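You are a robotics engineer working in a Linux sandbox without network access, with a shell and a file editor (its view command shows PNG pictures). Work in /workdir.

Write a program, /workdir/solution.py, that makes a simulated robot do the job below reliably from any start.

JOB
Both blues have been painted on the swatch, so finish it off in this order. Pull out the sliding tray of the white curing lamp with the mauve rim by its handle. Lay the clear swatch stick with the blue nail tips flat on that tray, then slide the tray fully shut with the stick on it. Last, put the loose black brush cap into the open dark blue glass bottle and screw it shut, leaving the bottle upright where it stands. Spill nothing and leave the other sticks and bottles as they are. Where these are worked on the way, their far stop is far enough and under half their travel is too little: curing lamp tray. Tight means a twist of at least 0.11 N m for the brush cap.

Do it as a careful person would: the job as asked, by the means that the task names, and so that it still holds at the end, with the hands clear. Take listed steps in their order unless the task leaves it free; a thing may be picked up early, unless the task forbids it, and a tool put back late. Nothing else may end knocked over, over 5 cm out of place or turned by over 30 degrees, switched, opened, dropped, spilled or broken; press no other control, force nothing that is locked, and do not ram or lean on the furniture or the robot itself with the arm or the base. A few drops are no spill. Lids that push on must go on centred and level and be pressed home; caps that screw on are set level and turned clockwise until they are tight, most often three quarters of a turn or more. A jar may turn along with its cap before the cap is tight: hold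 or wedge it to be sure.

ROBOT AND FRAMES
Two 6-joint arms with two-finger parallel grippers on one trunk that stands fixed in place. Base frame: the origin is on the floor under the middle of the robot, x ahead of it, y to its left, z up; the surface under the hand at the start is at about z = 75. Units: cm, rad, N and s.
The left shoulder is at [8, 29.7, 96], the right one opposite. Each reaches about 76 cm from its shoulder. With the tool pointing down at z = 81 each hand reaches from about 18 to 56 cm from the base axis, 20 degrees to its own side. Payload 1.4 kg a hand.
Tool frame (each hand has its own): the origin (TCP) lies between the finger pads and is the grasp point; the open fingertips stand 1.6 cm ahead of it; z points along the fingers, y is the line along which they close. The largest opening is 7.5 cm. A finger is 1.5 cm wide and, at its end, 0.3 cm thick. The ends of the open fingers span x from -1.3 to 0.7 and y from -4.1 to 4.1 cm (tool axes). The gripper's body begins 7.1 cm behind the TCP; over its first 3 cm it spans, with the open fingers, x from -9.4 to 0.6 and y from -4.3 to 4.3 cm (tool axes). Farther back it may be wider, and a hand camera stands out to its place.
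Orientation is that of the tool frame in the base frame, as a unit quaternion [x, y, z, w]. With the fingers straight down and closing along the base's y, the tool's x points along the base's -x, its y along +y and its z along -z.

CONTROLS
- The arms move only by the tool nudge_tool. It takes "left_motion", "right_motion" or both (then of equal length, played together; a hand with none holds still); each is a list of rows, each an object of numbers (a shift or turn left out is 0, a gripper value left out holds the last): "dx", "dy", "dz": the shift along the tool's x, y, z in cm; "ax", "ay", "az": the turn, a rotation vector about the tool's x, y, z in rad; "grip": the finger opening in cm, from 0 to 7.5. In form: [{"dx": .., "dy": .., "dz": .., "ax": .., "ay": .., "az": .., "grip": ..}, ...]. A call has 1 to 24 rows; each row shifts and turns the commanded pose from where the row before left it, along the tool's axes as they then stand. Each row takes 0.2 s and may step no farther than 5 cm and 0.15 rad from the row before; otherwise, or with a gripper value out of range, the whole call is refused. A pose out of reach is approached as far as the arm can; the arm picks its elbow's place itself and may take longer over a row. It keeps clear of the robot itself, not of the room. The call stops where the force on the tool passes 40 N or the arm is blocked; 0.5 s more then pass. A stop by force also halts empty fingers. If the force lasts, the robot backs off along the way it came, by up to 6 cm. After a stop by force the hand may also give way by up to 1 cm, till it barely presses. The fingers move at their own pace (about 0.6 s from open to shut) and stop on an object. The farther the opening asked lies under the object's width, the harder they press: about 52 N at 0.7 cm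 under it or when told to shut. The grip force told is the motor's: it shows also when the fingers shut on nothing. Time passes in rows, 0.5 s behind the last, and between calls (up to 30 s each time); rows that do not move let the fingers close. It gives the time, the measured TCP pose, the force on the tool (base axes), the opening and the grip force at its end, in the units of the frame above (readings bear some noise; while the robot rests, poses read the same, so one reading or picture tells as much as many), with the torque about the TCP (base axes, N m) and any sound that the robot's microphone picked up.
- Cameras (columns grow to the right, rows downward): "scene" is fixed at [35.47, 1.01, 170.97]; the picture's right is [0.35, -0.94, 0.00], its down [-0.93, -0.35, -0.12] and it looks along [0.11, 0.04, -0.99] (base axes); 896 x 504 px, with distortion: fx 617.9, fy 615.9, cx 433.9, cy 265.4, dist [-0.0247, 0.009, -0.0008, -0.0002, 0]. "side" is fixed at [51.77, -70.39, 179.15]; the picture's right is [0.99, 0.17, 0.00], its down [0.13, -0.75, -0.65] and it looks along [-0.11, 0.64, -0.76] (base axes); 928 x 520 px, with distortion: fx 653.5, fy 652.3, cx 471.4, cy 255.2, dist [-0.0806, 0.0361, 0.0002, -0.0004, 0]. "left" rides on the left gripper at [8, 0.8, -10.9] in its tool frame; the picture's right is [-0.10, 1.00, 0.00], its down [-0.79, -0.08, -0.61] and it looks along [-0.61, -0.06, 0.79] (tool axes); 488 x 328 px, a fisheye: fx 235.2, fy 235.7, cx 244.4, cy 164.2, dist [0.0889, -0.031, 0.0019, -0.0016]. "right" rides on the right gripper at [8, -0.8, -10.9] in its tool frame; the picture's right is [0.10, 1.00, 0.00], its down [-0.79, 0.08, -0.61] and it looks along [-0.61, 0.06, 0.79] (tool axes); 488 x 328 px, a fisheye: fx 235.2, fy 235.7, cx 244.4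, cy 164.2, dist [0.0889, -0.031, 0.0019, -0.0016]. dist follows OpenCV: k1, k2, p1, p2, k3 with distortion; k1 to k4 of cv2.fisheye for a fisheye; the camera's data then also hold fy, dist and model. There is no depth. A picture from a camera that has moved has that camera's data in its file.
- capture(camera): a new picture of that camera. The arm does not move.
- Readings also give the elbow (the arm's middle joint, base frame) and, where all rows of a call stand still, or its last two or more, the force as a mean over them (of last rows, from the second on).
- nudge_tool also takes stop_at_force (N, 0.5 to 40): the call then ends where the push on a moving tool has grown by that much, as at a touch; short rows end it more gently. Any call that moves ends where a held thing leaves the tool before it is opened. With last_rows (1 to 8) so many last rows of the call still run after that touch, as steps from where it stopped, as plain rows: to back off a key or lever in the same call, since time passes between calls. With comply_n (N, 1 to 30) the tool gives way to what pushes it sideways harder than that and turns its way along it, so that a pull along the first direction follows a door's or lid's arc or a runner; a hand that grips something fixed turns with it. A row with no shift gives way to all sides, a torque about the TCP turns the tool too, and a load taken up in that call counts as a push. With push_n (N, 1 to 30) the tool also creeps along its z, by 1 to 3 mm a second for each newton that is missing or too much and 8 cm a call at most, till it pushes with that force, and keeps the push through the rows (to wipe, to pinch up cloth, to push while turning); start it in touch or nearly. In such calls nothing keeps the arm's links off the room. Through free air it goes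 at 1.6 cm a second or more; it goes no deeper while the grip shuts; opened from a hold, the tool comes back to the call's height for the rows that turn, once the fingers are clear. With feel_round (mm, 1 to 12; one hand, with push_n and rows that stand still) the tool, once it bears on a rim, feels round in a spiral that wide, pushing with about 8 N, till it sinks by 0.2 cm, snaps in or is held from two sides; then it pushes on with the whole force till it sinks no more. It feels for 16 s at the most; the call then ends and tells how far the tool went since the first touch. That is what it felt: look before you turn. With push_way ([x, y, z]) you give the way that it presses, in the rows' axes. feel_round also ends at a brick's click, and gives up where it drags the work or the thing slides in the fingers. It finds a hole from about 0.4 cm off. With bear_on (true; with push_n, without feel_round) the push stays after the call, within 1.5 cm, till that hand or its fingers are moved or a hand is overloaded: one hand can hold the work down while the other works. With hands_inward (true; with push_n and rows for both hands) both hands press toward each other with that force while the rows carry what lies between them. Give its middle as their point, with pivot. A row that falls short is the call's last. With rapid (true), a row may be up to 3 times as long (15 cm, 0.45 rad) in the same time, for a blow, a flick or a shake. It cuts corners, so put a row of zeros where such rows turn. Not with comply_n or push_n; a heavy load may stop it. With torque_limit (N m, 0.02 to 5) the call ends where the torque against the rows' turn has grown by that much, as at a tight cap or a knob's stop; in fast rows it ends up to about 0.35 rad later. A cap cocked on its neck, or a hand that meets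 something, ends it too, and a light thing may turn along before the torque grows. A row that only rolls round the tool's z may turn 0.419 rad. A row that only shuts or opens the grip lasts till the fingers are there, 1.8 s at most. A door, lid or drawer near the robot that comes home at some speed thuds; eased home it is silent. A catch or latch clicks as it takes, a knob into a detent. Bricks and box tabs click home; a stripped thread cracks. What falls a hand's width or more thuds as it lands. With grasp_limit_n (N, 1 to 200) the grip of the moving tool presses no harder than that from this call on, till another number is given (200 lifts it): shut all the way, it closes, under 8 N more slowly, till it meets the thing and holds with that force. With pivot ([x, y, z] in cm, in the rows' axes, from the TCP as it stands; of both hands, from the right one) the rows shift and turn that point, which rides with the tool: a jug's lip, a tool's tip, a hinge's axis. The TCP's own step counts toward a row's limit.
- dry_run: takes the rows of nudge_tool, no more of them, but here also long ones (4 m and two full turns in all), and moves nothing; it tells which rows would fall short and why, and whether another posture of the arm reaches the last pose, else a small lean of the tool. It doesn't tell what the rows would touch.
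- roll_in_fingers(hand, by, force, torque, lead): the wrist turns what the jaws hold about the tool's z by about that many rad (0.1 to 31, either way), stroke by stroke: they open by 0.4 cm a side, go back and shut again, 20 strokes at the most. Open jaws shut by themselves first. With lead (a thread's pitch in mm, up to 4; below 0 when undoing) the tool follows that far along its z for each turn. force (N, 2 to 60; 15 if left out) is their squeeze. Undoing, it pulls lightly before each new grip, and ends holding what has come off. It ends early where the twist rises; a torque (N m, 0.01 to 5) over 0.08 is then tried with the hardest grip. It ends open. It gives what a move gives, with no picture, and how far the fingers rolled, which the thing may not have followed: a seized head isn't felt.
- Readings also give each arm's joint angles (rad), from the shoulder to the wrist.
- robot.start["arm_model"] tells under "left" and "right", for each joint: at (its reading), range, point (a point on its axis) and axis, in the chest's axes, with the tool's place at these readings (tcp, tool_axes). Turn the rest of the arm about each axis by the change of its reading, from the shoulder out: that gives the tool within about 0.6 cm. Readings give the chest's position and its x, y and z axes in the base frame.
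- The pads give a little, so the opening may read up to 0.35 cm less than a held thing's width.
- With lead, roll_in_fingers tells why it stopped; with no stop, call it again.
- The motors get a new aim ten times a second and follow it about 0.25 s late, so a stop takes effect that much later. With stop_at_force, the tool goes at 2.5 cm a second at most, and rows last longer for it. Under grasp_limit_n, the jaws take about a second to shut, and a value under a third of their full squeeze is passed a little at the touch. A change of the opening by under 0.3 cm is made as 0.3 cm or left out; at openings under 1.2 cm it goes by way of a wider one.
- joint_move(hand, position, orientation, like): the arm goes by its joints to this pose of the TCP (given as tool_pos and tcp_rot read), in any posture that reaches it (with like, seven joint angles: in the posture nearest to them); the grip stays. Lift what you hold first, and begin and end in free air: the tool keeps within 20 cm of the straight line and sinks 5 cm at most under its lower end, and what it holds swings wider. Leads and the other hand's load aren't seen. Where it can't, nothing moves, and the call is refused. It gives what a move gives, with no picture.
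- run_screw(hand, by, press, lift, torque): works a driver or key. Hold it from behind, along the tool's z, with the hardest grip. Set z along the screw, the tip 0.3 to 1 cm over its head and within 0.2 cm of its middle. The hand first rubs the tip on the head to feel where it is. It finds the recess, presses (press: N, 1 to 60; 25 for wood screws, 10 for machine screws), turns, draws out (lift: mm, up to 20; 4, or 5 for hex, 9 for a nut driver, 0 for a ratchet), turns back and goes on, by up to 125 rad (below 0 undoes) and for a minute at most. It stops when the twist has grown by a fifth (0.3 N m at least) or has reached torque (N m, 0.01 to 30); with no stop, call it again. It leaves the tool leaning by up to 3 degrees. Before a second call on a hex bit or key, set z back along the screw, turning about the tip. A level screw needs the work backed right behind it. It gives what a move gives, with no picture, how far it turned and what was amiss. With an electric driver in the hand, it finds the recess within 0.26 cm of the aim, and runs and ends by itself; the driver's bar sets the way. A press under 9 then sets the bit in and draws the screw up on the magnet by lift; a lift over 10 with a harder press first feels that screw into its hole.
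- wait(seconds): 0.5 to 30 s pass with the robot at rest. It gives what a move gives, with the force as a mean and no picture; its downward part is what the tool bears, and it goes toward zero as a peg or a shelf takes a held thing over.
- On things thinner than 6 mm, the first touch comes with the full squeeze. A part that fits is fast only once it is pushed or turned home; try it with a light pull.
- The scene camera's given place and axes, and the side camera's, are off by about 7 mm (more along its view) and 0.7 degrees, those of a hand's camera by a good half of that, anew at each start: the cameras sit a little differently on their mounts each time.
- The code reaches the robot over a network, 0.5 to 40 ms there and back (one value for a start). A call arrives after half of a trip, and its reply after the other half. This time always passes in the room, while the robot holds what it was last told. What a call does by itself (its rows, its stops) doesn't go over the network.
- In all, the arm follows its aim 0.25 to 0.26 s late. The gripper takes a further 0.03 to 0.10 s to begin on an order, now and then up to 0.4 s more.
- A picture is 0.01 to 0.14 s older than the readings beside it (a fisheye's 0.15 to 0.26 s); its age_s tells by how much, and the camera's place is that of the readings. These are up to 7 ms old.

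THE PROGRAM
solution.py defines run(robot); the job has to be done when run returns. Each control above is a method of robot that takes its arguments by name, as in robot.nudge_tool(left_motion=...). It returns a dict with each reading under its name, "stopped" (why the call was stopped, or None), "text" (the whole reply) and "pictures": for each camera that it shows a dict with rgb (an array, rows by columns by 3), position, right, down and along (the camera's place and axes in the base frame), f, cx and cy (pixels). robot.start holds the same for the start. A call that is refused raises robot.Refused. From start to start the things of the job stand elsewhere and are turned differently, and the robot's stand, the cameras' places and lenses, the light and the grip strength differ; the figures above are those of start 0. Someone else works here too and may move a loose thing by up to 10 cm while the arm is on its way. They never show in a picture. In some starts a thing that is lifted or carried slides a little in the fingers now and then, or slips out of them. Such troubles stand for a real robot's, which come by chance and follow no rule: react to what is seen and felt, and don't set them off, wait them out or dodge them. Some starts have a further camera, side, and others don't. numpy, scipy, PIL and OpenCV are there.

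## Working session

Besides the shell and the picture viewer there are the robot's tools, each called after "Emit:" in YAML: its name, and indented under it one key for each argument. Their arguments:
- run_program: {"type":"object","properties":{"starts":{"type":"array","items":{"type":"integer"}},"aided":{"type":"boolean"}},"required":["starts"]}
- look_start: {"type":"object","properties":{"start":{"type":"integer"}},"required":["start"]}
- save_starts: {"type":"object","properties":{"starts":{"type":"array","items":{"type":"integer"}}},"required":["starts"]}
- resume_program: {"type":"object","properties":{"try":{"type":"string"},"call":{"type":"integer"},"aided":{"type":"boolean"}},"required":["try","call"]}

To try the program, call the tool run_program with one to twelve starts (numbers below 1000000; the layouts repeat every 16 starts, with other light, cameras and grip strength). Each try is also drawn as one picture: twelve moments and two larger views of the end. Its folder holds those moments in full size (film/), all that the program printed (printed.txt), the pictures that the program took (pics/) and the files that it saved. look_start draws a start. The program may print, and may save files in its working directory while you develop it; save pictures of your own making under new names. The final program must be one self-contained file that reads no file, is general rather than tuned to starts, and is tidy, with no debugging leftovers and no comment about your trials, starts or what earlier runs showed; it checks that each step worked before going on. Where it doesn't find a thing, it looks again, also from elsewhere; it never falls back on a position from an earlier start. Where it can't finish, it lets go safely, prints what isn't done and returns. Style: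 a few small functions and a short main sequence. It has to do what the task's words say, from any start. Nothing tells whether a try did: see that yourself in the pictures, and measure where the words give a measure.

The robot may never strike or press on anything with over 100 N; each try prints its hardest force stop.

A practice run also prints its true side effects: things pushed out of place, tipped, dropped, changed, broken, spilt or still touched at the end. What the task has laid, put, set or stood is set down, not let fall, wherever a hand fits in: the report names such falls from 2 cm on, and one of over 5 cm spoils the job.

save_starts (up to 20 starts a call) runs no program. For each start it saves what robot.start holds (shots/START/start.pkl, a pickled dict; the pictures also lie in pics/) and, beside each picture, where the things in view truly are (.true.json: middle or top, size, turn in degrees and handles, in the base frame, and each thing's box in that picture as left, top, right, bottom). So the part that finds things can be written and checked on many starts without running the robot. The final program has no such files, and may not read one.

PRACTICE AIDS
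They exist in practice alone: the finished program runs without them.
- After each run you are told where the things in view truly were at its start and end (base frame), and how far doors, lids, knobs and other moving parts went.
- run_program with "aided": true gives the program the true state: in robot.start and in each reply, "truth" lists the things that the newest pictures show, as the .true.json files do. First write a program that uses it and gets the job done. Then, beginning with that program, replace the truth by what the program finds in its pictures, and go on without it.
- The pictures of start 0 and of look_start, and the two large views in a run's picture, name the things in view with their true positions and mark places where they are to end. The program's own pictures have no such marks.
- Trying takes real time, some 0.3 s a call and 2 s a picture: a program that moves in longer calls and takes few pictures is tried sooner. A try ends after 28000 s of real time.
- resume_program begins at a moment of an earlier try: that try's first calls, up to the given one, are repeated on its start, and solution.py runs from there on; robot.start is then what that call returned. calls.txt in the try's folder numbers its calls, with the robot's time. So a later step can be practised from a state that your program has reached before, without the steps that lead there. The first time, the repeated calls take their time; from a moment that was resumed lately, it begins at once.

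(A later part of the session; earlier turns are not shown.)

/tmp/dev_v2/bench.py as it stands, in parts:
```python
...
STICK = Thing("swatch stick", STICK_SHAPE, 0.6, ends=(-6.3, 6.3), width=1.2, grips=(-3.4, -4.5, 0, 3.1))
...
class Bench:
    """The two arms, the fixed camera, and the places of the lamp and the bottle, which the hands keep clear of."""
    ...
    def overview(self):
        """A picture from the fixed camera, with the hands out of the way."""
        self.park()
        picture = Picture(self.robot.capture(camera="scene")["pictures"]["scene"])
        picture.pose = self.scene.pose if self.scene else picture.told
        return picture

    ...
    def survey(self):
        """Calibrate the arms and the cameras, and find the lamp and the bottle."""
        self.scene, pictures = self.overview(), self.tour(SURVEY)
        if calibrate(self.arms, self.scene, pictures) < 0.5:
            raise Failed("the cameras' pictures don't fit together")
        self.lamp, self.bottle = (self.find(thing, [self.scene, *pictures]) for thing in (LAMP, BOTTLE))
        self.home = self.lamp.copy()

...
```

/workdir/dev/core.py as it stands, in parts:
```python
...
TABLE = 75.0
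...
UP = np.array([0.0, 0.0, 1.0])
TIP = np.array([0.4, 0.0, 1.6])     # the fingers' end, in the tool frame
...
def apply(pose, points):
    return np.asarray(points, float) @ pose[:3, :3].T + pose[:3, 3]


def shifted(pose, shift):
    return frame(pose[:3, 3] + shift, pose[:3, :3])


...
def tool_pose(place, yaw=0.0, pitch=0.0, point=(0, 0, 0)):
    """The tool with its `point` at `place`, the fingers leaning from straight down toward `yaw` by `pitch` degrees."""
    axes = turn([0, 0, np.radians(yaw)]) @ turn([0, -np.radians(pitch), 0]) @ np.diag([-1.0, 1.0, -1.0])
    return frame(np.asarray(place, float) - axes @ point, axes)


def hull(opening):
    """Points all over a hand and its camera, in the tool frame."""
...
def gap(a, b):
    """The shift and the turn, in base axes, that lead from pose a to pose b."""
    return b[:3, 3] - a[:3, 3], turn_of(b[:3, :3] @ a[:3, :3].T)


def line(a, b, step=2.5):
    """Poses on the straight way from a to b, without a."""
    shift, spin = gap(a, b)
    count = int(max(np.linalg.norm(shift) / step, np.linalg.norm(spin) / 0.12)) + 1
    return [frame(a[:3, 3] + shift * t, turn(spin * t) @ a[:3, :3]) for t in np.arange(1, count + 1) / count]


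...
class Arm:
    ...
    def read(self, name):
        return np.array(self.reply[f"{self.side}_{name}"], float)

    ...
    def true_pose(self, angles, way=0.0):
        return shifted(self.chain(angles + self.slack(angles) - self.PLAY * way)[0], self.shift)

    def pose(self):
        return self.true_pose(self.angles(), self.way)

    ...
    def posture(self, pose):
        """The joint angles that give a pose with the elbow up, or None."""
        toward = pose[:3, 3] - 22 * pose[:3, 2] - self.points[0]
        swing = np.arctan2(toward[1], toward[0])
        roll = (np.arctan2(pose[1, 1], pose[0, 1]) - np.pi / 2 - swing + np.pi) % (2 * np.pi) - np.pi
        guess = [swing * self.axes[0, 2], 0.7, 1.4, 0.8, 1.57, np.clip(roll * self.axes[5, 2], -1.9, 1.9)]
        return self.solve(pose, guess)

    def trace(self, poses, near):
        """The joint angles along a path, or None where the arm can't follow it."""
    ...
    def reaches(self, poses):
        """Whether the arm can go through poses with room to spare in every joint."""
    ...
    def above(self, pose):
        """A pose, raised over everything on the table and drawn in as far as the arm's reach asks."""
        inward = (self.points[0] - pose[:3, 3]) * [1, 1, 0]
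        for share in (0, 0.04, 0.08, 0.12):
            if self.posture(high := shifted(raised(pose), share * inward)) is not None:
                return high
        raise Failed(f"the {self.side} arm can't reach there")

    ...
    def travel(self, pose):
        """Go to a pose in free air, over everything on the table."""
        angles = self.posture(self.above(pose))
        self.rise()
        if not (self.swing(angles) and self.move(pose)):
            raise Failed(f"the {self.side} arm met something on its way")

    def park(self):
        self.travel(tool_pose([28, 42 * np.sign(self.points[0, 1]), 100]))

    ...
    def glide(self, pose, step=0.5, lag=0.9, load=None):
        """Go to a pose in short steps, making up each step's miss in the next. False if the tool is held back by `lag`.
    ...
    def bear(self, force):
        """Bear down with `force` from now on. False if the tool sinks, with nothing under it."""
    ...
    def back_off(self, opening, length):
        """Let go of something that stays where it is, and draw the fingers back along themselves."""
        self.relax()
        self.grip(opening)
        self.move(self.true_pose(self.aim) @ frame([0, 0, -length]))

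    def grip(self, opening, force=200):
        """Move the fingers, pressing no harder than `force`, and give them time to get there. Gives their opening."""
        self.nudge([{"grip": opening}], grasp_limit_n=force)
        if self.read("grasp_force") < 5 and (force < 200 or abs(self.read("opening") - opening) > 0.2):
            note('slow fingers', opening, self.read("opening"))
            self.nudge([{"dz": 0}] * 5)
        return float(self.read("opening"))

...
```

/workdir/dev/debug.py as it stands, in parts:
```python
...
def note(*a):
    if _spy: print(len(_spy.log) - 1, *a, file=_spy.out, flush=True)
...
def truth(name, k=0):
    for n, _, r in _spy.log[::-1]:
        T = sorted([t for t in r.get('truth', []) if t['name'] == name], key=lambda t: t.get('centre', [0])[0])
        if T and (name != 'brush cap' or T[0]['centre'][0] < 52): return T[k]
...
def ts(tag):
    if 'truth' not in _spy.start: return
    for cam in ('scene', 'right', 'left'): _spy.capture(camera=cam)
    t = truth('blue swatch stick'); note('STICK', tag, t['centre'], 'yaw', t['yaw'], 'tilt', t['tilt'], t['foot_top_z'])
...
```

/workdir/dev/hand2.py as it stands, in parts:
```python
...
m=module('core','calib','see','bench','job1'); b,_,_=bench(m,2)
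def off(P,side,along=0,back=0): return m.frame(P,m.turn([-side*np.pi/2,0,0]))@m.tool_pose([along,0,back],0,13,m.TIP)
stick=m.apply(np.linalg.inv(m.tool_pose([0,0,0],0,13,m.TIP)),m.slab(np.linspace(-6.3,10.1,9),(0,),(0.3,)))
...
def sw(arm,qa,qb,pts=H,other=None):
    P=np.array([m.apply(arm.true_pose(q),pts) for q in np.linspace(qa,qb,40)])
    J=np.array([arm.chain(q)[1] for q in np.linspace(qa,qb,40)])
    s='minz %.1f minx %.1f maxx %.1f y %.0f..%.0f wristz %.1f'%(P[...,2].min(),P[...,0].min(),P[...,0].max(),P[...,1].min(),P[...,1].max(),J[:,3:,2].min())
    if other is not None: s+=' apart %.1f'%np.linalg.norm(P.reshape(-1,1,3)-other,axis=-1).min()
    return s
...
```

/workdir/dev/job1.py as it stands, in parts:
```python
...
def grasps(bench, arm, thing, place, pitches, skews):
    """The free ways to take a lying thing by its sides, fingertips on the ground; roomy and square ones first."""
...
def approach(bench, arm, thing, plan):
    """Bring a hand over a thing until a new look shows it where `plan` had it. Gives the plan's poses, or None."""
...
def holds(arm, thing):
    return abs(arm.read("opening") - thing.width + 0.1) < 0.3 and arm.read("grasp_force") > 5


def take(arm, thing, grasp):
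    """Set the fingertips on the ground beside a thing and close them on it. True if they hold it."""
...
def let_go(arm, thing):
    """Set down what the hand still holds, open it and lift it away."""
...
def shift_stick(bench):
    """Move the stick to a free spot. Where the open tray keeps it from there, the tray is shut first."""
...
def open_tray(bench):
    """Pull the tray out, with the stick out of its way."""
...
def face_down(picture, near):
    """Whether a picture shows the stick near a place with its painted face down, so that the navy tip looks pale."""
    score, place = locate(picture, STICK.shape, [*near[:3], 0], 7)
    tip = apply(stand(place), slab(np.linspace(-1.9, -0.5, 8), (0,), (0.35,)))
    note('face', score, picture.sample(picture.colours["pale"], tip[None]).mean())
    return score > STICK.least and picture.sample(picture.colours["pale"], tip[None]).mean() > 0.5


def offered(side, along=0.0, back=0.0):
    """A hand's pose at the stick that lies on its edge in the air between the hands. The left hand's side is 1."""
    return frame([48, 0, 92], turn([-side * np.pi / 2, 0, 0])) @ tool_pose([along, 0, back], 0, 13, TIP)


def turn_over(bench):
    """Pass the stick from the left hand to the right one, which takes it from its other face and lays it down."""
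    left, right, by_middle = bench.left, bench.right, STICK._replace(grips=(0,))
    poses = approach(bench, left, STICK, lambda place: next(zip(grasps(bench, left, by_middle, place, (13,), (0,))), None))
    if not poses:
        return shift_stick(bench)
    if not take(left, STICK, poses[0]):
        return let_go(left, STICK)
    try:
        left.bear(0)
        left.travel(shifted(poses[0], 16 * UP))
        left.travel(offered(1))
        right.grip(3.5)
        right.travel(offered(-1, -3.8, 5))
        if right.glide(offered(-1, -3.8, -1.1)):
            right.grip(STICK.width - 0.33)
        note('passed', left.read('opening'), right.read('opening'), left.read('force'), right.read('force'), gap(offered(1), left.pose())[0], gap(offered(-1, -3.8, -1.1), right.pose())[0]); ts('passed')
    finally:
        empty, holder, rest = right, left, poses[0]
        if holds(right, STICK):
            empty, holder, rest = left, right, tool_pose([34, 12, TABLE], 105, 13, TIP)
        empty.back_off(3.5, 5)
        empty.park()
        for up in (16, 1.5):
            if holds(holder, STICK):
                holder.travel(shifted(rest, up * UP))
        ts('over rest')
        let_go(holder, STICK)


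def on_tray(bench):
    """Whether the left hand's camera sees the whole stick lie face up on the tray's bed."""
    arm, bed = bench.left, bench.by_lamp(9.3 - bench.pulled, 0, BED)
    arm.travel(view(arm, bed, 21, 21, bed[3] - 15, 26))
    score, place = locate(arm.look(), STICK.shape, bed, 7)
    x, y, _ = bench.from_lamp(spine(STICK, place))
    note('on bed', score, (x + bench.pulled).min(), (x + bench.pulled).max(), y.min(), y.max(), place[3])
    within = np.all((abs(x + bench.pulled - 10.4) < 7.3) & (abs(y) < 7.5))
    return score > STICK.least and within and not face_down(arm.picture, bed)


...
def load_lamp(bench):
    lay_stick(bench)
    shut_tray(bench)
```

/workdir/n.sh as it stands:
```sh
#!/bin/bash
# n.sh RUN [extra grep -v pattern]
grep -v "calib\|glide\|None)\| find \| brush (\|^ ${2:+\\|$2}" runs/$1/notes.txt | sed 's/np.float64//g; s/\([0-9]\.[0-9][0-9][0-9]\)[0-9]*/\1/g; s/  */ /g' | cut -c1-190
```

```bash
cd /workdir; sed -i 's/tip\[None\]).mean() > 0.5/tip[None]).mean() > 0.3/' dev/job1.py; cat > dev/hand3.py <<'E'
exec(open('/workdir/dev/hand2.py').read().split('for P in')[0])
P=[48,0,92]; L,R=b.left,b.right; ql=L.posture(L.above(off(P,1))); n=bad=none=0; lo=[]
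HL=np.vstack([m.hull(1.2),stick[:7]])
for x,y,yaw in product((24,28,32,36,40,44),(0,10,20,30,40),range(0,180,30)):
    g=next(m.grasps(b,L,m.STICK._replace(grips=(0,)),np.array([x,y,75,yaw]),(13,),(0,)),None); n+=1
    if g is None: none+=1; continue
    h=m.shifted(g,16*m.UP); q=L.posture(h)
    if q is None or L.trace(m.line(g,h),L.posture(g)) is None: bad+=1; print('bad',x,y,yaw); continue
    lo.append(min(m.apply(L.true_pose(q),HL)[:,2].min() for q in np.linspace(q,ql,30)))
    if lo[-1]<83.5: print(x,y,yaw,yp(g),lo[-1])
print(n,none,bad,np.percentile(lo,[0,10,50]))
qa=R.posture(R.above(off(P,-1,-3.8,-1.1)))
for x,y,yaw in product((32,35),(8,12),(75,90,105)):
    rest=m.tool_pose([x,y,75],yaw,13,m.TIP); q=R.posture(m.shifted(rest,16*m.UP))
    print(x,y,yaw,None if q is None else (np.degrees(q).round(),sw(R,qa,q)),R.reaches([m.shifted(rest,16*m.UP),m.shifted(rest,-2*m.UP)]))
print(np.degrees(R.low),np.degrees(R.high))
E
python3 dev/hand3.py
```

```text
28 0 30 -150/13 81.76088683991692
28 0 60 -120/13 83.31014779628684
28 10 30 -150/13 82.34538935399115
32 0 30 -150/13 81.23383829614883
40 0 90 -90/13 83.38614180178075
40 10 90 -90/13 83.38574192840632
bad 44 0 60
44 0 90 -90/13 83.06807698138381
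44 10 90 -90/13 82.87591871835969
180 59 1 [81.23 84.07 86.08]
32 8 75 (array([ 56.,  42.,  58.,  67.,  86., -19.]), 'minz 84.2 minx 25.7 maxx 56.7 y -14..20 wristz 92.8') True
32 8 90 (array([ 56.,  43.,  57.,  69.,  83., -33.]), 'minz 83.5 minx 27.7 maxx 56.4 y -14..20 wristz 92.8') True
32 8 105 (array([ 56.,  43.,  56.,  72.,  80., -48.]), 'minz 82.7 minx 25.9 maxx 56.2 y -14..21 wristz 92.8') True
32 12 75 (array([ 58.,  56.,  33.,  78.,  86., -16.]), 'minz 84.3 minx 25.8 maxx 58.0 y -14..24 wristz 92.8') True
32 12 90 (array([ 59.,  57.,  32.,  80.,  83., -31.]), 'minz 83.6 minx 27.7 maxx 57.7 y -14..24 wristz 92.8') True
32 12 105 (array([ 59.,  58.,  29.,  84.,  81., -46.]), 'minz 82.8 minx 25.9 maxx 57.5 y -14..25 wristz 92.8') True
35 8 75 (array([ 53.,  48.,  47.,  72.,  85., -22.]), 'minz 84.0 minx 28.6 maxx 57.9 y -14..19 wristz 92.8') True
35 8 90 (array([ 53.,  49.,  46.,  74.,  82., -36.]), 'minz 83.3 minx 29.4 maxx 57.6 y -14..20 wristz 92.8') True
35 8 105 (array([ 53.,  50.,  44.,  77.,  80., -51.]), 'minz 82.5 minx 28.9 maxx 57.4 y -14..21 wristz 92.8') True
35 12 75 None False
35 12 90 None False
35 12 105 None False
[-144.56  -84.56   23.2   -84.56    5.44 -114.56] [169.56 114.56 171.56  84.56 174.56 114.56]
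```

```bash
cd /workdir; python3 - <<'E'
p='dev/job1.py'; s=open(p).read()
a=s.index('def turn_over(bench):'); b=s.index('def on_tray(bench):')
s=s[:a]+'''def middle_plan(bench, place):
    """How to take the stick by its middle, which leaves an end for the other hand."""
    by_middle = STICK._replace(grips=(0,))
    return next(((grasp,) for grasp in grasps(bench, bench.left, by_middle, place, (13,), (0,))), None)


def turn_over(bench):
    """Pass the stick from the left hand to the right one, which takes it from its other face and lays it down."""
    left, right = bench.left, bench.right
    if not (poses := approach(bench, left, STICK, lambda place: middle_plan(bench, place))):
        return shift_stick(bench)
    if not take(left, STICK, poses[0]):
        return let_go(left, STICK)
    try:
        left.bear(0)
        left.travel(left.above(shifted(poses[0], 16 * UP)))
        left.travel(offered(1))
        right.grip(3.5)
        right.travel(offered(-1, -3.8, 5))
        if right.glide(offered(-1, -3.8, -1.1)):
            right.grip(STICK.width - 0.33)
        note('passed', left.read('opening'), right.read('opening'), left.read('force'), right.read('force'), gap(offered(1), left.pose())[0], gap(offered(-1, -3.8, -1.1), right.pose())[0]); ts('passed')
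    finally:
        empty, holder, rest = right, left, poses[0]
        if holds(right, STICK):
            empty, holder, rest = left, right, tool_pose([32, 8, TABLE], 90, 13, TIP)
        empty.back_off(3.5, 5)
        empty.park()
        if holds(holder, STICK):
            holder.travel(holder.above(shifted(rest, 16 * UP)))
            holder.travel(shifted(rest, 1.5 * UP))
        ts('over rest')
        let_go(holder, STICK)


'''+s[b:]
open(p,'w').write(s)
E
cat > dev/e21.py <<'E'


def st(bench, tag):
    bench.overview(); t = truth('blue swatch stick')
    note('STICK', tag, t['centre'], 'yaw', t['yaw'], 'tilt', t['tilt'])


def run(robot):
    bench = Bench(robot); bench.survey()
    open_tray(bench)
    for n in range(4):
        try: turn_over(bench)
        except Failed as e: note('FAILED', e)
        st(bench, 'flipped')
        if truth('blue swatch stick')['tilt'] > 90: break
    for n in range(3):
        try:
            load_lamp(bench); break
        except Failed as e: note('FAILED', e)
    bench.park()
E
./b.sh core calib see bench job1 job2 e21
```

```text
(no output)
```

Emit:
run_program:
  starts: [0,2,9]
  aided: true

```text
start 0: the program ran to its end; ended at 650 s after 516 calls; force stops 0; side effects: none; picture: runs/054_start0/film.png
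truly, at the start (base frame, cm): curing lamp tray middle [70.7, 14.5, 76.2], slid to 0.0 (shut 0.0, open 12.5); blue swatch stick middle [45.8, 19.4, 75.2], turned -151.0 degrees; curing lamp bed top [72.0, 14.5, 76.2], turned -90.0 degrees; blue polish bottle middle [46.3, 1.4, 77.6], turned -166.0 degrees; brush cap middle [41.7, -10.2, 75.9], turned -90.0 degrees; practice tip stick middle [51.3, 40.3, 75.2], turned -90.0 degrees; practice tip stick middle [54.4, 40.2, 75.2], turned -92.0 degrees; practice tip stick middle [57.5, 39.0, 75.2], turned -89.0 degrees; thirty second button middle [67.5, 18.1, 84.3], slid to -0.0 (shut 0.0, open 0.2); sixty second button middle [67.5, 14.5, 84.3], slid to -0.0 (shut 0.0, open 0.2); dryer fan middle [67.6, 37.5, 83.2], turned to -0.0 degrees (shut 0.0, open 360.0); ninety-nine second button middle [67.5, 10.9, 84.3], slid to -0.0 (shut 0.0, open 0.2); yellow swatch stick middle [59.5, -2.4, 75.3], turned 179.0 degrees; nail dryer middle [68.0, 37.5, 79.9], turned -90.0 degrees; brush cap middle [57.8, -22.4, 76.0], turned -47.0 degrees; green swatch stick middle [58.1, -26.3, 75.3], turned -177.0 degrees
truly, at the end (base frame, cm): curing lamp tray middle [70.7, 14.5, 76.2], slid to -0.0 (shut 0.0, open 12.5); blue swatch stick middle [70.1, 14.9, 76.4], turned 122.0 degrees; curing lamp bed top [71.9, 14.5, 76.2], turned -91.0 degrees; blue polish bottle middle [46.3, 1.4, 77.6], turned -166.0 degrees; practice tip stick middle [51.3, 40.3, 75.2], turned -90.0 degrees; practice tip stick middle [54.4, 40.2, 75.2], turned -92.0 degrees; purple swatch stick middle [57.6, -43.5, 75.3], turned -178.0 degrees; lint-free wipe middle [55.6, -51.6, 75.0], its own corners [[52.2, -48.7, 75.0], [52.8, -54.9, 75.0], [59.0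, -54.5, 75.0], [58.4, -48.3, 75.0]], 100% lying open; pink swatch stick middle [57.8, -37.2, 75.3], turned -179.0 degrees; orange swatch stick middle [58.2, -40.3, 75.3], turned 178.0 degrees; practice tip stick middle [57.5, 39.0, 75.2], turned -89.0 degrees; lint-free wipe middle [53.9, -59.1, 75.0], its own corners [[51.1, -55.6, 75.0], [50.5, -61.8, 75.1], [56.7, -62.6, 75.0], [57.3, -56.4, 75.1]], 100% lying open; brush cap middle [57.8, -22.4, 76.0], turned -47.0 degrees; green swatch stick middle [58.1, -26.3, 75.3], turned -177.0 degrees; brush cap middle [41.7, -10.2, 75.9], turned -90.0 degrees; dryer fan middle [67.6, 37.5, 83.2], turned to -0.0 degrees (shut 0.0, open 360.0)
truly, parts that move: curing lamp tray slides from 0 (shut) to 125 (open) mm: 0 at the start, 0 to 125 on the way, -0 at the end; thirty second button slides from 0 (shut) to 2 (open) mm: -0 at the start, -0 to -0 on the way, -0 at the end; sixty second button slides from 0 (shut) to 2 (open) mm: -0 at the start, -0 to -0 on the way, -0 at the end; dryer fan turns from 0 (shut) to 360 (open) degrees: -0 at the start, -0 to -0 on the way, -0 at the end; ninety-nine second button slides from 0 (shut) to 2 (open) mm: -0 at the start, -0 to -0 on the way, -0 at the end; dryer switch turns from -12 (shut) to 12 (open) degrees: -12 at the start, -12 to -12 on the way, -12 at the end

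start 2: the program ran to its end; ended at 682 s after 537 calls; force stops 0; side effects: none; picture: runs/054_start2/film.png
truly, at the start (base frame, cm): curing lamp tray middle [70.7, 9.5, 76.2], slid to 0.0 (shut 0.0, open 12.5); blue swatch stick middle [32.1, 6.1, 75.2], turned -165.0 degrees; blue polish bottle middle [43.3, -6.2, 77.6], turned 44.0 degrees; brush cap middle [41.7, -15.2, 75.9], turned -90.0 degrees; yellow swatch stick middle [59.5, -7.4, 75.3], turned 179.0 degrees; practice tip stick middle [51.3, 35.3, 75.2], turned -90.0 degrees; brush cap middle [57.8, -27.4, 76.0], turned -47.0 degrees; practice tip stick middle [54.4, 35.2, 75.2], turned -92.0 degrees; green swatch stick middle [58.1, -31.3, 75.3], turned -177.0 degrees; practice tip stick middle [57.5, 34.0, 75.2], turned -89.0 degrees; ninety-nine second button middle [67.5, 5.9, 84.3], slid to -0.0 (shut 0.0, open 0.2); sixty second button middle [67.5, 9.5, 84.3], slid to -0.0 (shut 0.0, open 0.2); blue gel bottle middle [65.4, -28.9, 77.7], turned -4.0 degrees; spray bottle middle [61.6, 72.0, 100.5], turned -160.0 degrees; flowered work mat middle [65.8, -28.0, 75.1], turned -90.0 degrees; thirty second button middle [67.5, 13.1, 84.3], slid to -0.0 (shut 0.0, open 0.2)
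truly, at the end (base frame, cm): curing lamp tray middle [73.3, 9.1, 76.2], slid to 0.01 (shut 0.0, open 12.5); blue swatch stick middle [73.5, 9.3, 76.4], turned 127.0 degrees; curing lamp bed top [74.6, 9.0, 76.2], turned -93.0 degrees; blue polish bottle middle [43.3, -6.2, 77.6], turned 44.0 degrees; practice tip stick middle [51.3, 35.3, 75.2], turned -90.0 degrees; practice tip stick middle [54.4, 35.2, 75.2], turned -92.0 degrees; brush cap middle [41.7, -15.2, 75.9], turned -90.0 degrees; pink swatch stick middle [57.8, -42.2, 75.3], turned -179.0 degrees; purple swatch stick middle [57.6, -48.5, 75.3], turned -178.0 degrees; orange swatch stick middle [58.2, -45.3, 75.3], turned 178.0 degrees; practice tip stick middle [57.5, 34.0, 75.2], turned -89.0 degrees; brush cap middle [57.8, -27.4, 76.0], turned -47.0 degrees; green swatch stick middle [58.1, -31.3, 75.3], turned -177.0 degrees; lint-free wipe middle [55.6, -56.6, 75.0], its own corners [[52.2, -53.7, 75.0], [52.8, -59.9, 75.0], [59.0, -59.5, 75.0], [58.4, -53.3, 75.0]], 100% lying open; lint-free wipe middle [53.9, -64.1, 75.0], its own corners [[51.1, -60.6, 75.0], [50.5, -66.8, 75.1], [56.7, -67.6, 75.0], [57.3, -61.4, 75.1]], 100% lying open; dryer fan middle [67.6, 32.5, 83.2], turned to -0.0 degrees (shut 0.0, open 360.0)
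truly, parts that move: curing lamp tray slides from 0 (shut) to 125 (open) mm: 0 at the start, 0 to 121.6 on the way, 0.1 at the end; ninety-nine second button slides from 0 (shut) to 2 (open) mm: -0 at the start, -0 to -0 on the way, -0 at the end; sixty second button slides from 0 (shut) to 2 (open) mm: -0 at the start, -0 to -0 on the way, -0 at the end; thirty second button slides from 0 (shut) to 2 (open) mm: -0 at the start, -0 to -0 on the way, -0 at the end; dryer fan turns from 0 (shut) to 360 (open) degrees: -0 at the start, -0 to -0 on the way, -0 at the end; dryer switch turns from -12 (shut) to 12 (open) degrees: -12 at the start, -12 to -12 on the way, -12 at the end

start 9: the program ran to its end; ended at 835 s after 523 calls; force stops 0; side effects: swatch blue is still touched; swatch blue doesn't lie flat; picture: runs/054_start9/film.png
truly, at the start (base frame, cm): curing lamp tray middle [65.7, 9.5, 76.2], slid to 0.0 (shut 0.0, open 12.5); blue swatch stick middle [23.9, 11.5, 75.2], turned 34.0 degrees; blue polish bottle middle [35.9, -10.5, 77.6], turned -10.0 degrees; brush cap middle [36.7, -15.2, 75.9], turned -90.0 degrees; yellow swatch stick middle [54.5, -7.4, 75.3], turned 179.0 degrees; practice tip stick middle [46.3, 35.3, 75.2], turned -90.0 degrees; thirty second button middle [62.5, 13.1, 84.3], slid to -0.0 (shut 0.0, open 0.2); sixty second button middle [62.5, 9.5, 84.3], slid to -0.0 (shut 0.0, open 0.2); practice tip stick middle [49.4, 35.2, 75.2], turned -92.0 degrees; ninety-nine second button middle [62.5, 5.9, 84.3], slid to -0.0 (shut 0.0, open 0.2); brush cap middle [52.8, -27.4, 76.0], turned -47.0 degrees; practice tip stick middle [52.5, 34.0, 75.2], turned -89.0 degrees; green swatch stick middle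 [53.1, -31.3, 75.3], turned -177.0 degrees; dryer fan middle [62.6, 32.5, 83.2], turned to -0.0 degrees (shut 0.0, open 360.0); nail dryer middle [63.0, 32.5, 79.9], turned -90.0 degrees; blue gel bottle middle [60.4, -28.9, 77.7], turned -4.0 degrees
truly, at the end (base frame, cm): curing lamp tray middle [53.1, 9.7, 76.2], slid to 12.42 (shut 0.0, open 12.5); blue swatch stick middle [28.0, 40.5, 99.1], turned 179.0 degrees; curing lamp bed top [54.4, 9.6, 76.2], turned -91.0 degrees; blue polish bottle middle [35.9, -10.5, 77.6], turned -10.0 degrees; practice tip stick middle [46.3, 35.3, 75.2], turned -90.0 degrees; practice tip stick middle [49.4, 35.2, 75.2], turned -92.0 degrees; pink swatch stick middle [52.8, -42.2, 75.3], turned -179.0 degrees; purple swatch stick middle [52.6, -48.5, 75.3], turned -178.0 degrees; orange swatch stick middle [53.2, -45.3, 75.3], turned 178.0 degrees; practice tip stick middle [52.5, 34.0, 75.2], turned -89.0 degrees; brush cap middle [52.8, -27.4, 76.0], turned -47.0 degrees; lint-free wipe middle [50.6, -56.6, 75.0], its own corners [[47.2, -53.7, 75.0], [47.8, -59.9, 75.0], [54.0, -59.5, 75.0], [53.4, -53.3, 75.0]], 100% lying open; green swatch stick middle [53.1, -31.3, 75.3], turned -177.0 degrees; brush cap middle [36.7, -15.2, 75.9], turned -90.0 degrees; lint-free wipe middle [48.9, -64.1, 75.0], its own corners [[46.1, -60.6, 75.0], [45.5, -66.8, 75.1], [51.7, -67.6, 75.0], [52.3, -61.4, 75.1]], 100% lying open; dryer fan middle [62.6, 32.5, 83.2], turned to -0.0 degrees (shut 0.0, open 360.0)
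truly, parts that move: curing lamp tray slides from 0 (shut) to 125 (open) mm: 0 at the start, 0 to 124.4 on the way, 124.2 at the end; thirty second button slides from 0 (shut) to 2 (open) mm: -0 at the start, -0 to -0 on the way, -0 at the end; sixty second button slides from 0 (shut) to 2 (open) mm: -0 at the start, -0 to -0 on the way, -0 at the end; ninety-nine second button slides from 0 (shut) to 2 (open) mm: -0 at the start, -0 to -0 on the way, -0 at the end; dryer fan turns from 0 (shut) to 360 (open) degrees: -0 at the start, -0 to -0 on the way, -0 at the end; dryer switch turns from -12 (shut) to 12 (open) degrees: -12 at the start, -12 to -12 on the way, -12 at the end
```

```bash
cd /workdir; for s in 0 2 9; do echo == $s; ./n.sh 054_start$s 'bear\|lower\|settle' | cut -c1-170 | tail -n +8; done
```

```text
== 0
137 sight lamp's rim 0.828 [60.8 14.35 75. 1. ]
141 sight tray's handle 0.691 [61.05 14.43 75. 0. ]
141 pulled -0.25
156 slow fingers 0 0.0
167 hold [66.24 7.94 83.83] [-0.05 -0.01 -0.37] [-1.6 -1. 6.9]
194 LAMP all 12.5 [[49.0, 14.7, 75.8]] [-1.0, 0.01, -0.04]
194 held [66.31 7.95 83.92] [-1. 0.4 6.7]
207 sight lamp's rim 0.878 [60.47 14.48 75. 0. ]
211 sight tray's handle 0.790 [48.49 14.61 75. -0.5 ]
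211 pulled 11.980
221 approach swatch stick 0.860 [ 37.04 28.08 75. 110.5 ] [ 36.79 28.08 75. 111. ]
229 touch [ 0.04 -0.01 -0.03] [-2.3 0.5 6.1]
230 took 0.96 26.8 [-0.26 -0.13 -0.05]
255 passed 0.96 1.04 [-1.3 0.7 2. ] [-2.1 -1.2 1.2] [ 0.25 -0.05 -0.01] [ 0.1 -0.05 -0.04]
258 STICK passed [48.8, 0.2, 92.2] yaw -180.0 tilt 93 [91.4, 93.0]
274 STICK over rest [32.3, 11.9, 77.5] yaw -89.0 tilt 176 [77.1, 77.8]
278 laid [31.89 7.74 75.23] [1. 0.7 4.7]
287 STICK flipped [32.4, 11.9, 75.2] yaw -88.0 tilt 169
296 sight lamp's rim 0.879 [60.51 14.45 75. 1. ]
300 sight tray's handle 0.793 [48.49 14.61 75. 0. ]
300 pulled 12.018
310 approach swatch stick 0.819 [ 31.91 11.67 75. -87.5 ] [ 31.83 11.83 75. -87.5 ]
310 face 0.818 0.680
320 approach swatch stick 0.835 [ 31.95 11.63 75. -87.5 ] [ 31.83 11.83 75. -87.5 ]
328 touch [ 0. -0.08 0.15] [-1.2 1.2 6.2]
329 took 1.0 11.0 [-0.34 -0.09 0.14]
354 passed 1.0 1.16 [-1.6 0.1 1.4] [-2.2 -1. 1.4] [0.11 0.02 0.05] [-0.03 -0.13 0.06]
357 STICK passed [48.7, 0.3, 92.3] yaw 1.0 tilt 82 [91.5, 93.1]
373 STICK over rest [32.2, 12.0, 77.3] yaw 91.0 tilt 9 [77.0, 77.7]
377 laid [31.71 7.85 75.22] [-1.7 -2.3 3.6]
390 sight lamp's rim 0.878 [60.55 14.49 75. 0.5 ]
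394 sight tray's handle 0.802 [48.49 14.64 75. 0. ]
394 pulled 12.058
404 approach swatch stick 0.876 [31.71 11.5 75. 90. ] [31.63 11.71 75. 91.5 ]
404 face 0.876 0.0
412 touch [ 0.15 -0.01 0.26] [-1.1 1.5 9.6]
413 took 1.12 20.5 [-0.14 -0.13 0.23]
422 laid [58.72 11.87 76. ] [-1.7 0.5 3.8]
430 on bed 0.827 4.831 11.508 -5.132 5.552 122.0
430 face 0.827 0.0
434 sight lamp's rim 0.883 [60.55 14.41 75. 0.5 ]
438 sight tray's handle 0.803 [48.45 14.59 75. 0. ]
438 pulled 12.097
453 slow fingers 0 0.0
464 hold [66.25 7.96 83.82] [-0.04 -0.05 -0.38] [-1.8 -0.8 6.8]
487 KEY heard thud
490 LAMP all -0.0 [[61.7, 14.7, 76.5]] [-1.0, 0.01, 0.0]
490 held [66.32 7.95 83.83] [2.6 0. 7.3]
503 sight lamp's rim 0.819 [60.64 14.41 75. 0.5 ]
507 sight tray's handle 0.705 [60.81 14.62 75. 0. ]
507 pulled -0.170
== 2
127 sight lamp's rim 0.892 [62.13 8.89 75. -0.5 ]
131 sight tray's handle 0.800 [49.69 9. 75. 0. ]
131 pulled 12.439
151 approach swatch stick 0.879 [ 32.29 5.63 75. -165. ] [ 32.25 5.67 75. -164.5 ]
159 touch [-0.03 -0.03 0.06] [-4.2 3.2 4.5]
160 took 1.12 23.2 [-0. 0.05 0.06]
163 laid [37.69 19.8 74.99] [-3. 0.4 4.5]
177 STICK flipped [36.4, 23.4, 75.2] yaw 111.0 tilt 0
187 approach swatch stick 0.863 [ 36.7 22.67 75. 110. ] [ 36.62 22.84 75. 111. ]
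195 touch [ 0.13 0.1 -0.01] [ 1.9 -1.6 4.5]
196 took 1.01 9.0 [-0.02 0.09 -0.04]
221 passed 1.01 1.04 [-2.2 0.2 1.1] [-2.4 -1.3 1.6] [0.34 0.21 0.02] [ 0.06 -0.14 0.14]
224 STICK passed [48.5, 1.0, 92.3] yaw -180.0 tilt 92 [91.5, 93.1]
240 STICK over rest [31.9, 12.8, 77.0] yaw -89.0 tilt 178 [76.8, 77.3]
244 laid [32.03 7.98 75.29] [ 0.1 -0.8 4.5]
253 STICK flipped [31.8, 12.8, 75.2] yaw -89.0 tilt 169
262 sight lamp's rim 0.898 [62.51 8.93 75. -0.5 ]
266 sight tray's handle 0.812 [49.7 9.04 75. 0. ]
266 pulled 12.809
276 approach swatch stick 0.772 [ 31.92 12.26 75. -87.5 ] [ 31.88 12.46 75. -87.5 ]
276 face 0.772 0.735
286 approach swatch stick 0.767 [ 32. 12.09 75. -88.5 ] [ 31.87 12.46 75. -87.5 ]
294 touch [ 0.14 -0.02 0.03] [-2.9 1. 6.8]
295 took 1.01 8.9 [-0.06 -0.06 0. ]
320 passed 1.01 1.15 [-2.5 -0.8 1.8] [-2. -0.3 2.2] [-0.05 -0.01 -0.05] [-0.06 0.02 0.17]
323 STICK passed [48.2, 0.8, 92.2] yaw 0.0 tilt 101 [91.6, 92.9]
339 STICK over rest [31.7, 12.8, 77.6] yaw 90.0 tilt 11 [77.2, 78.0]
344 laid [32.02 8.18 75.29] [-1. -1. 4.8]
357 sight lamp's rim 0.897 [62.47 8.97 75. -0.5 ]
361 sight tray's handle 0.799 [49.7 9. 75. 0. ]
361 pulled 12.768
372 approach swatch stick 0.855 [31.83 11.79 75. 90. ] [31.75 12.17 75. 90. ]
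372 face 0.855 0.0
380 touch [ 0.06 -0.07 0.1 ] [-1.1 1.4 3.1]
381 took 1.01 9.6 [ 0.13 -0.08 0.11]
389 laid [58.82 9.05 76.22] [-5.7 1.8 2.1]
397 on bed 0.817 4.878 13.061 -4.750 4.830 130.5
397 face 0.817 0.0
401 sight lamp's rim 0.875 [62.64 8.8 75. -1. ]
405 sight tray's handle 0.790 [49.7 8.98 75. 0. ]
405 pulled 12.936
420 slow fingers 0 0.0
431 hold [67.95 2.13 83.99] [ 0.11 -0.27 -0.21] [1. 1.6 6.5]
451 KEY heard thud
458 LAMP all -0.0 [[62.7, 9.5, 76.5]] [-1.0, 0.03, 0.0]
458 held [67.92 2.18 83.93] [-0.2 -0.5 6.3]
471 sight lamp's rim 0.790 [64.08 8.8 75. -2. ]
475 sight tray's handle 0.712 [63. 9.01 75. -1. ]
475 pulled 1.083
500 hold [69.01 2.4 83.96] [-0.16 0.09 -0.24] [-1.3 -0.6 6.8]
511 LAMP all -0.0 [[64.4, 9.6, 76.5]] [-1.0, 0.06, 0.0]
511 held [69.02 2.4 83.95] [-1.1 0. 6.1]
524 sight lamp's rim 0.822 [64.21 9.09 75. -3. ]
528 sight tray's handle 0.711 [64.5 9.05 75. -2.5 ]
528 pulled -0.291
== 9
127 sight lamp's rim 0.847 [55.83 10.51 75. 0. ]
131 sight tray's handle 0.738 [43.76 10.76 75. 0. ]
131 pulled 12.069
151 approach swatch stick 0.880 [23.33 12.5 75. 33.5 ] [23.25 12.38 75. 34. ]
159 touch [ 0.07 -0.06 0.1 ] [0.1 0.3 3.6]
160 took 1.02 7.9 [ 0.07 -0.05 0.09]
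163 laid [35.42 26.67 75.68] [-1.4 -0.8 4.8]
178 STICK flipped [36.8, 23.2, 75.2] yaw 110.0 tilt 0
188 approach swatch stick 0.856 [ 36.55 23.95 75. 110. ] [ 36.42 24.08 75. 110.5 ]
196 touch [0.07 0. 0.05] [1.7 0.1 5.9]
197 took 1.02 8.3 [ 0.13 -0.06 0.04]
199 STOP nudge_tool stopped in row 3 (left hand): the held thing left the tool; the commanded pose is now the measured one
199 
207 FAILED the right arm can't reach there
214 STICK flipped [36.9, 23.2, 75.2] yaw 110.0 tilt 0
224 approach swatch stick 0.853 [ 36.67 23.99 75. 110. ] [ 36.5 24.12 75. 110. ]
232 touch [0.14 0.02 0.05] [-0.6 0.4 4.2]
233 took 1.02 8.4 [ 0.12 -0.12 0.03]
243 FAILED the right arm can't reach there
250 STICK flipped [27.8, 40.7, 98.7] yaw -180.0 tilt 12
316 FAILED the swatch stick can't be found
321 STICK flipped [27.8, 40.8, 98.9] yaw 180.0 tilt 12
387 FAILED the swatch stick can't be found
453 FAILED the swatch stick can't be found
519 FAILED the swatch stick can't be found
```

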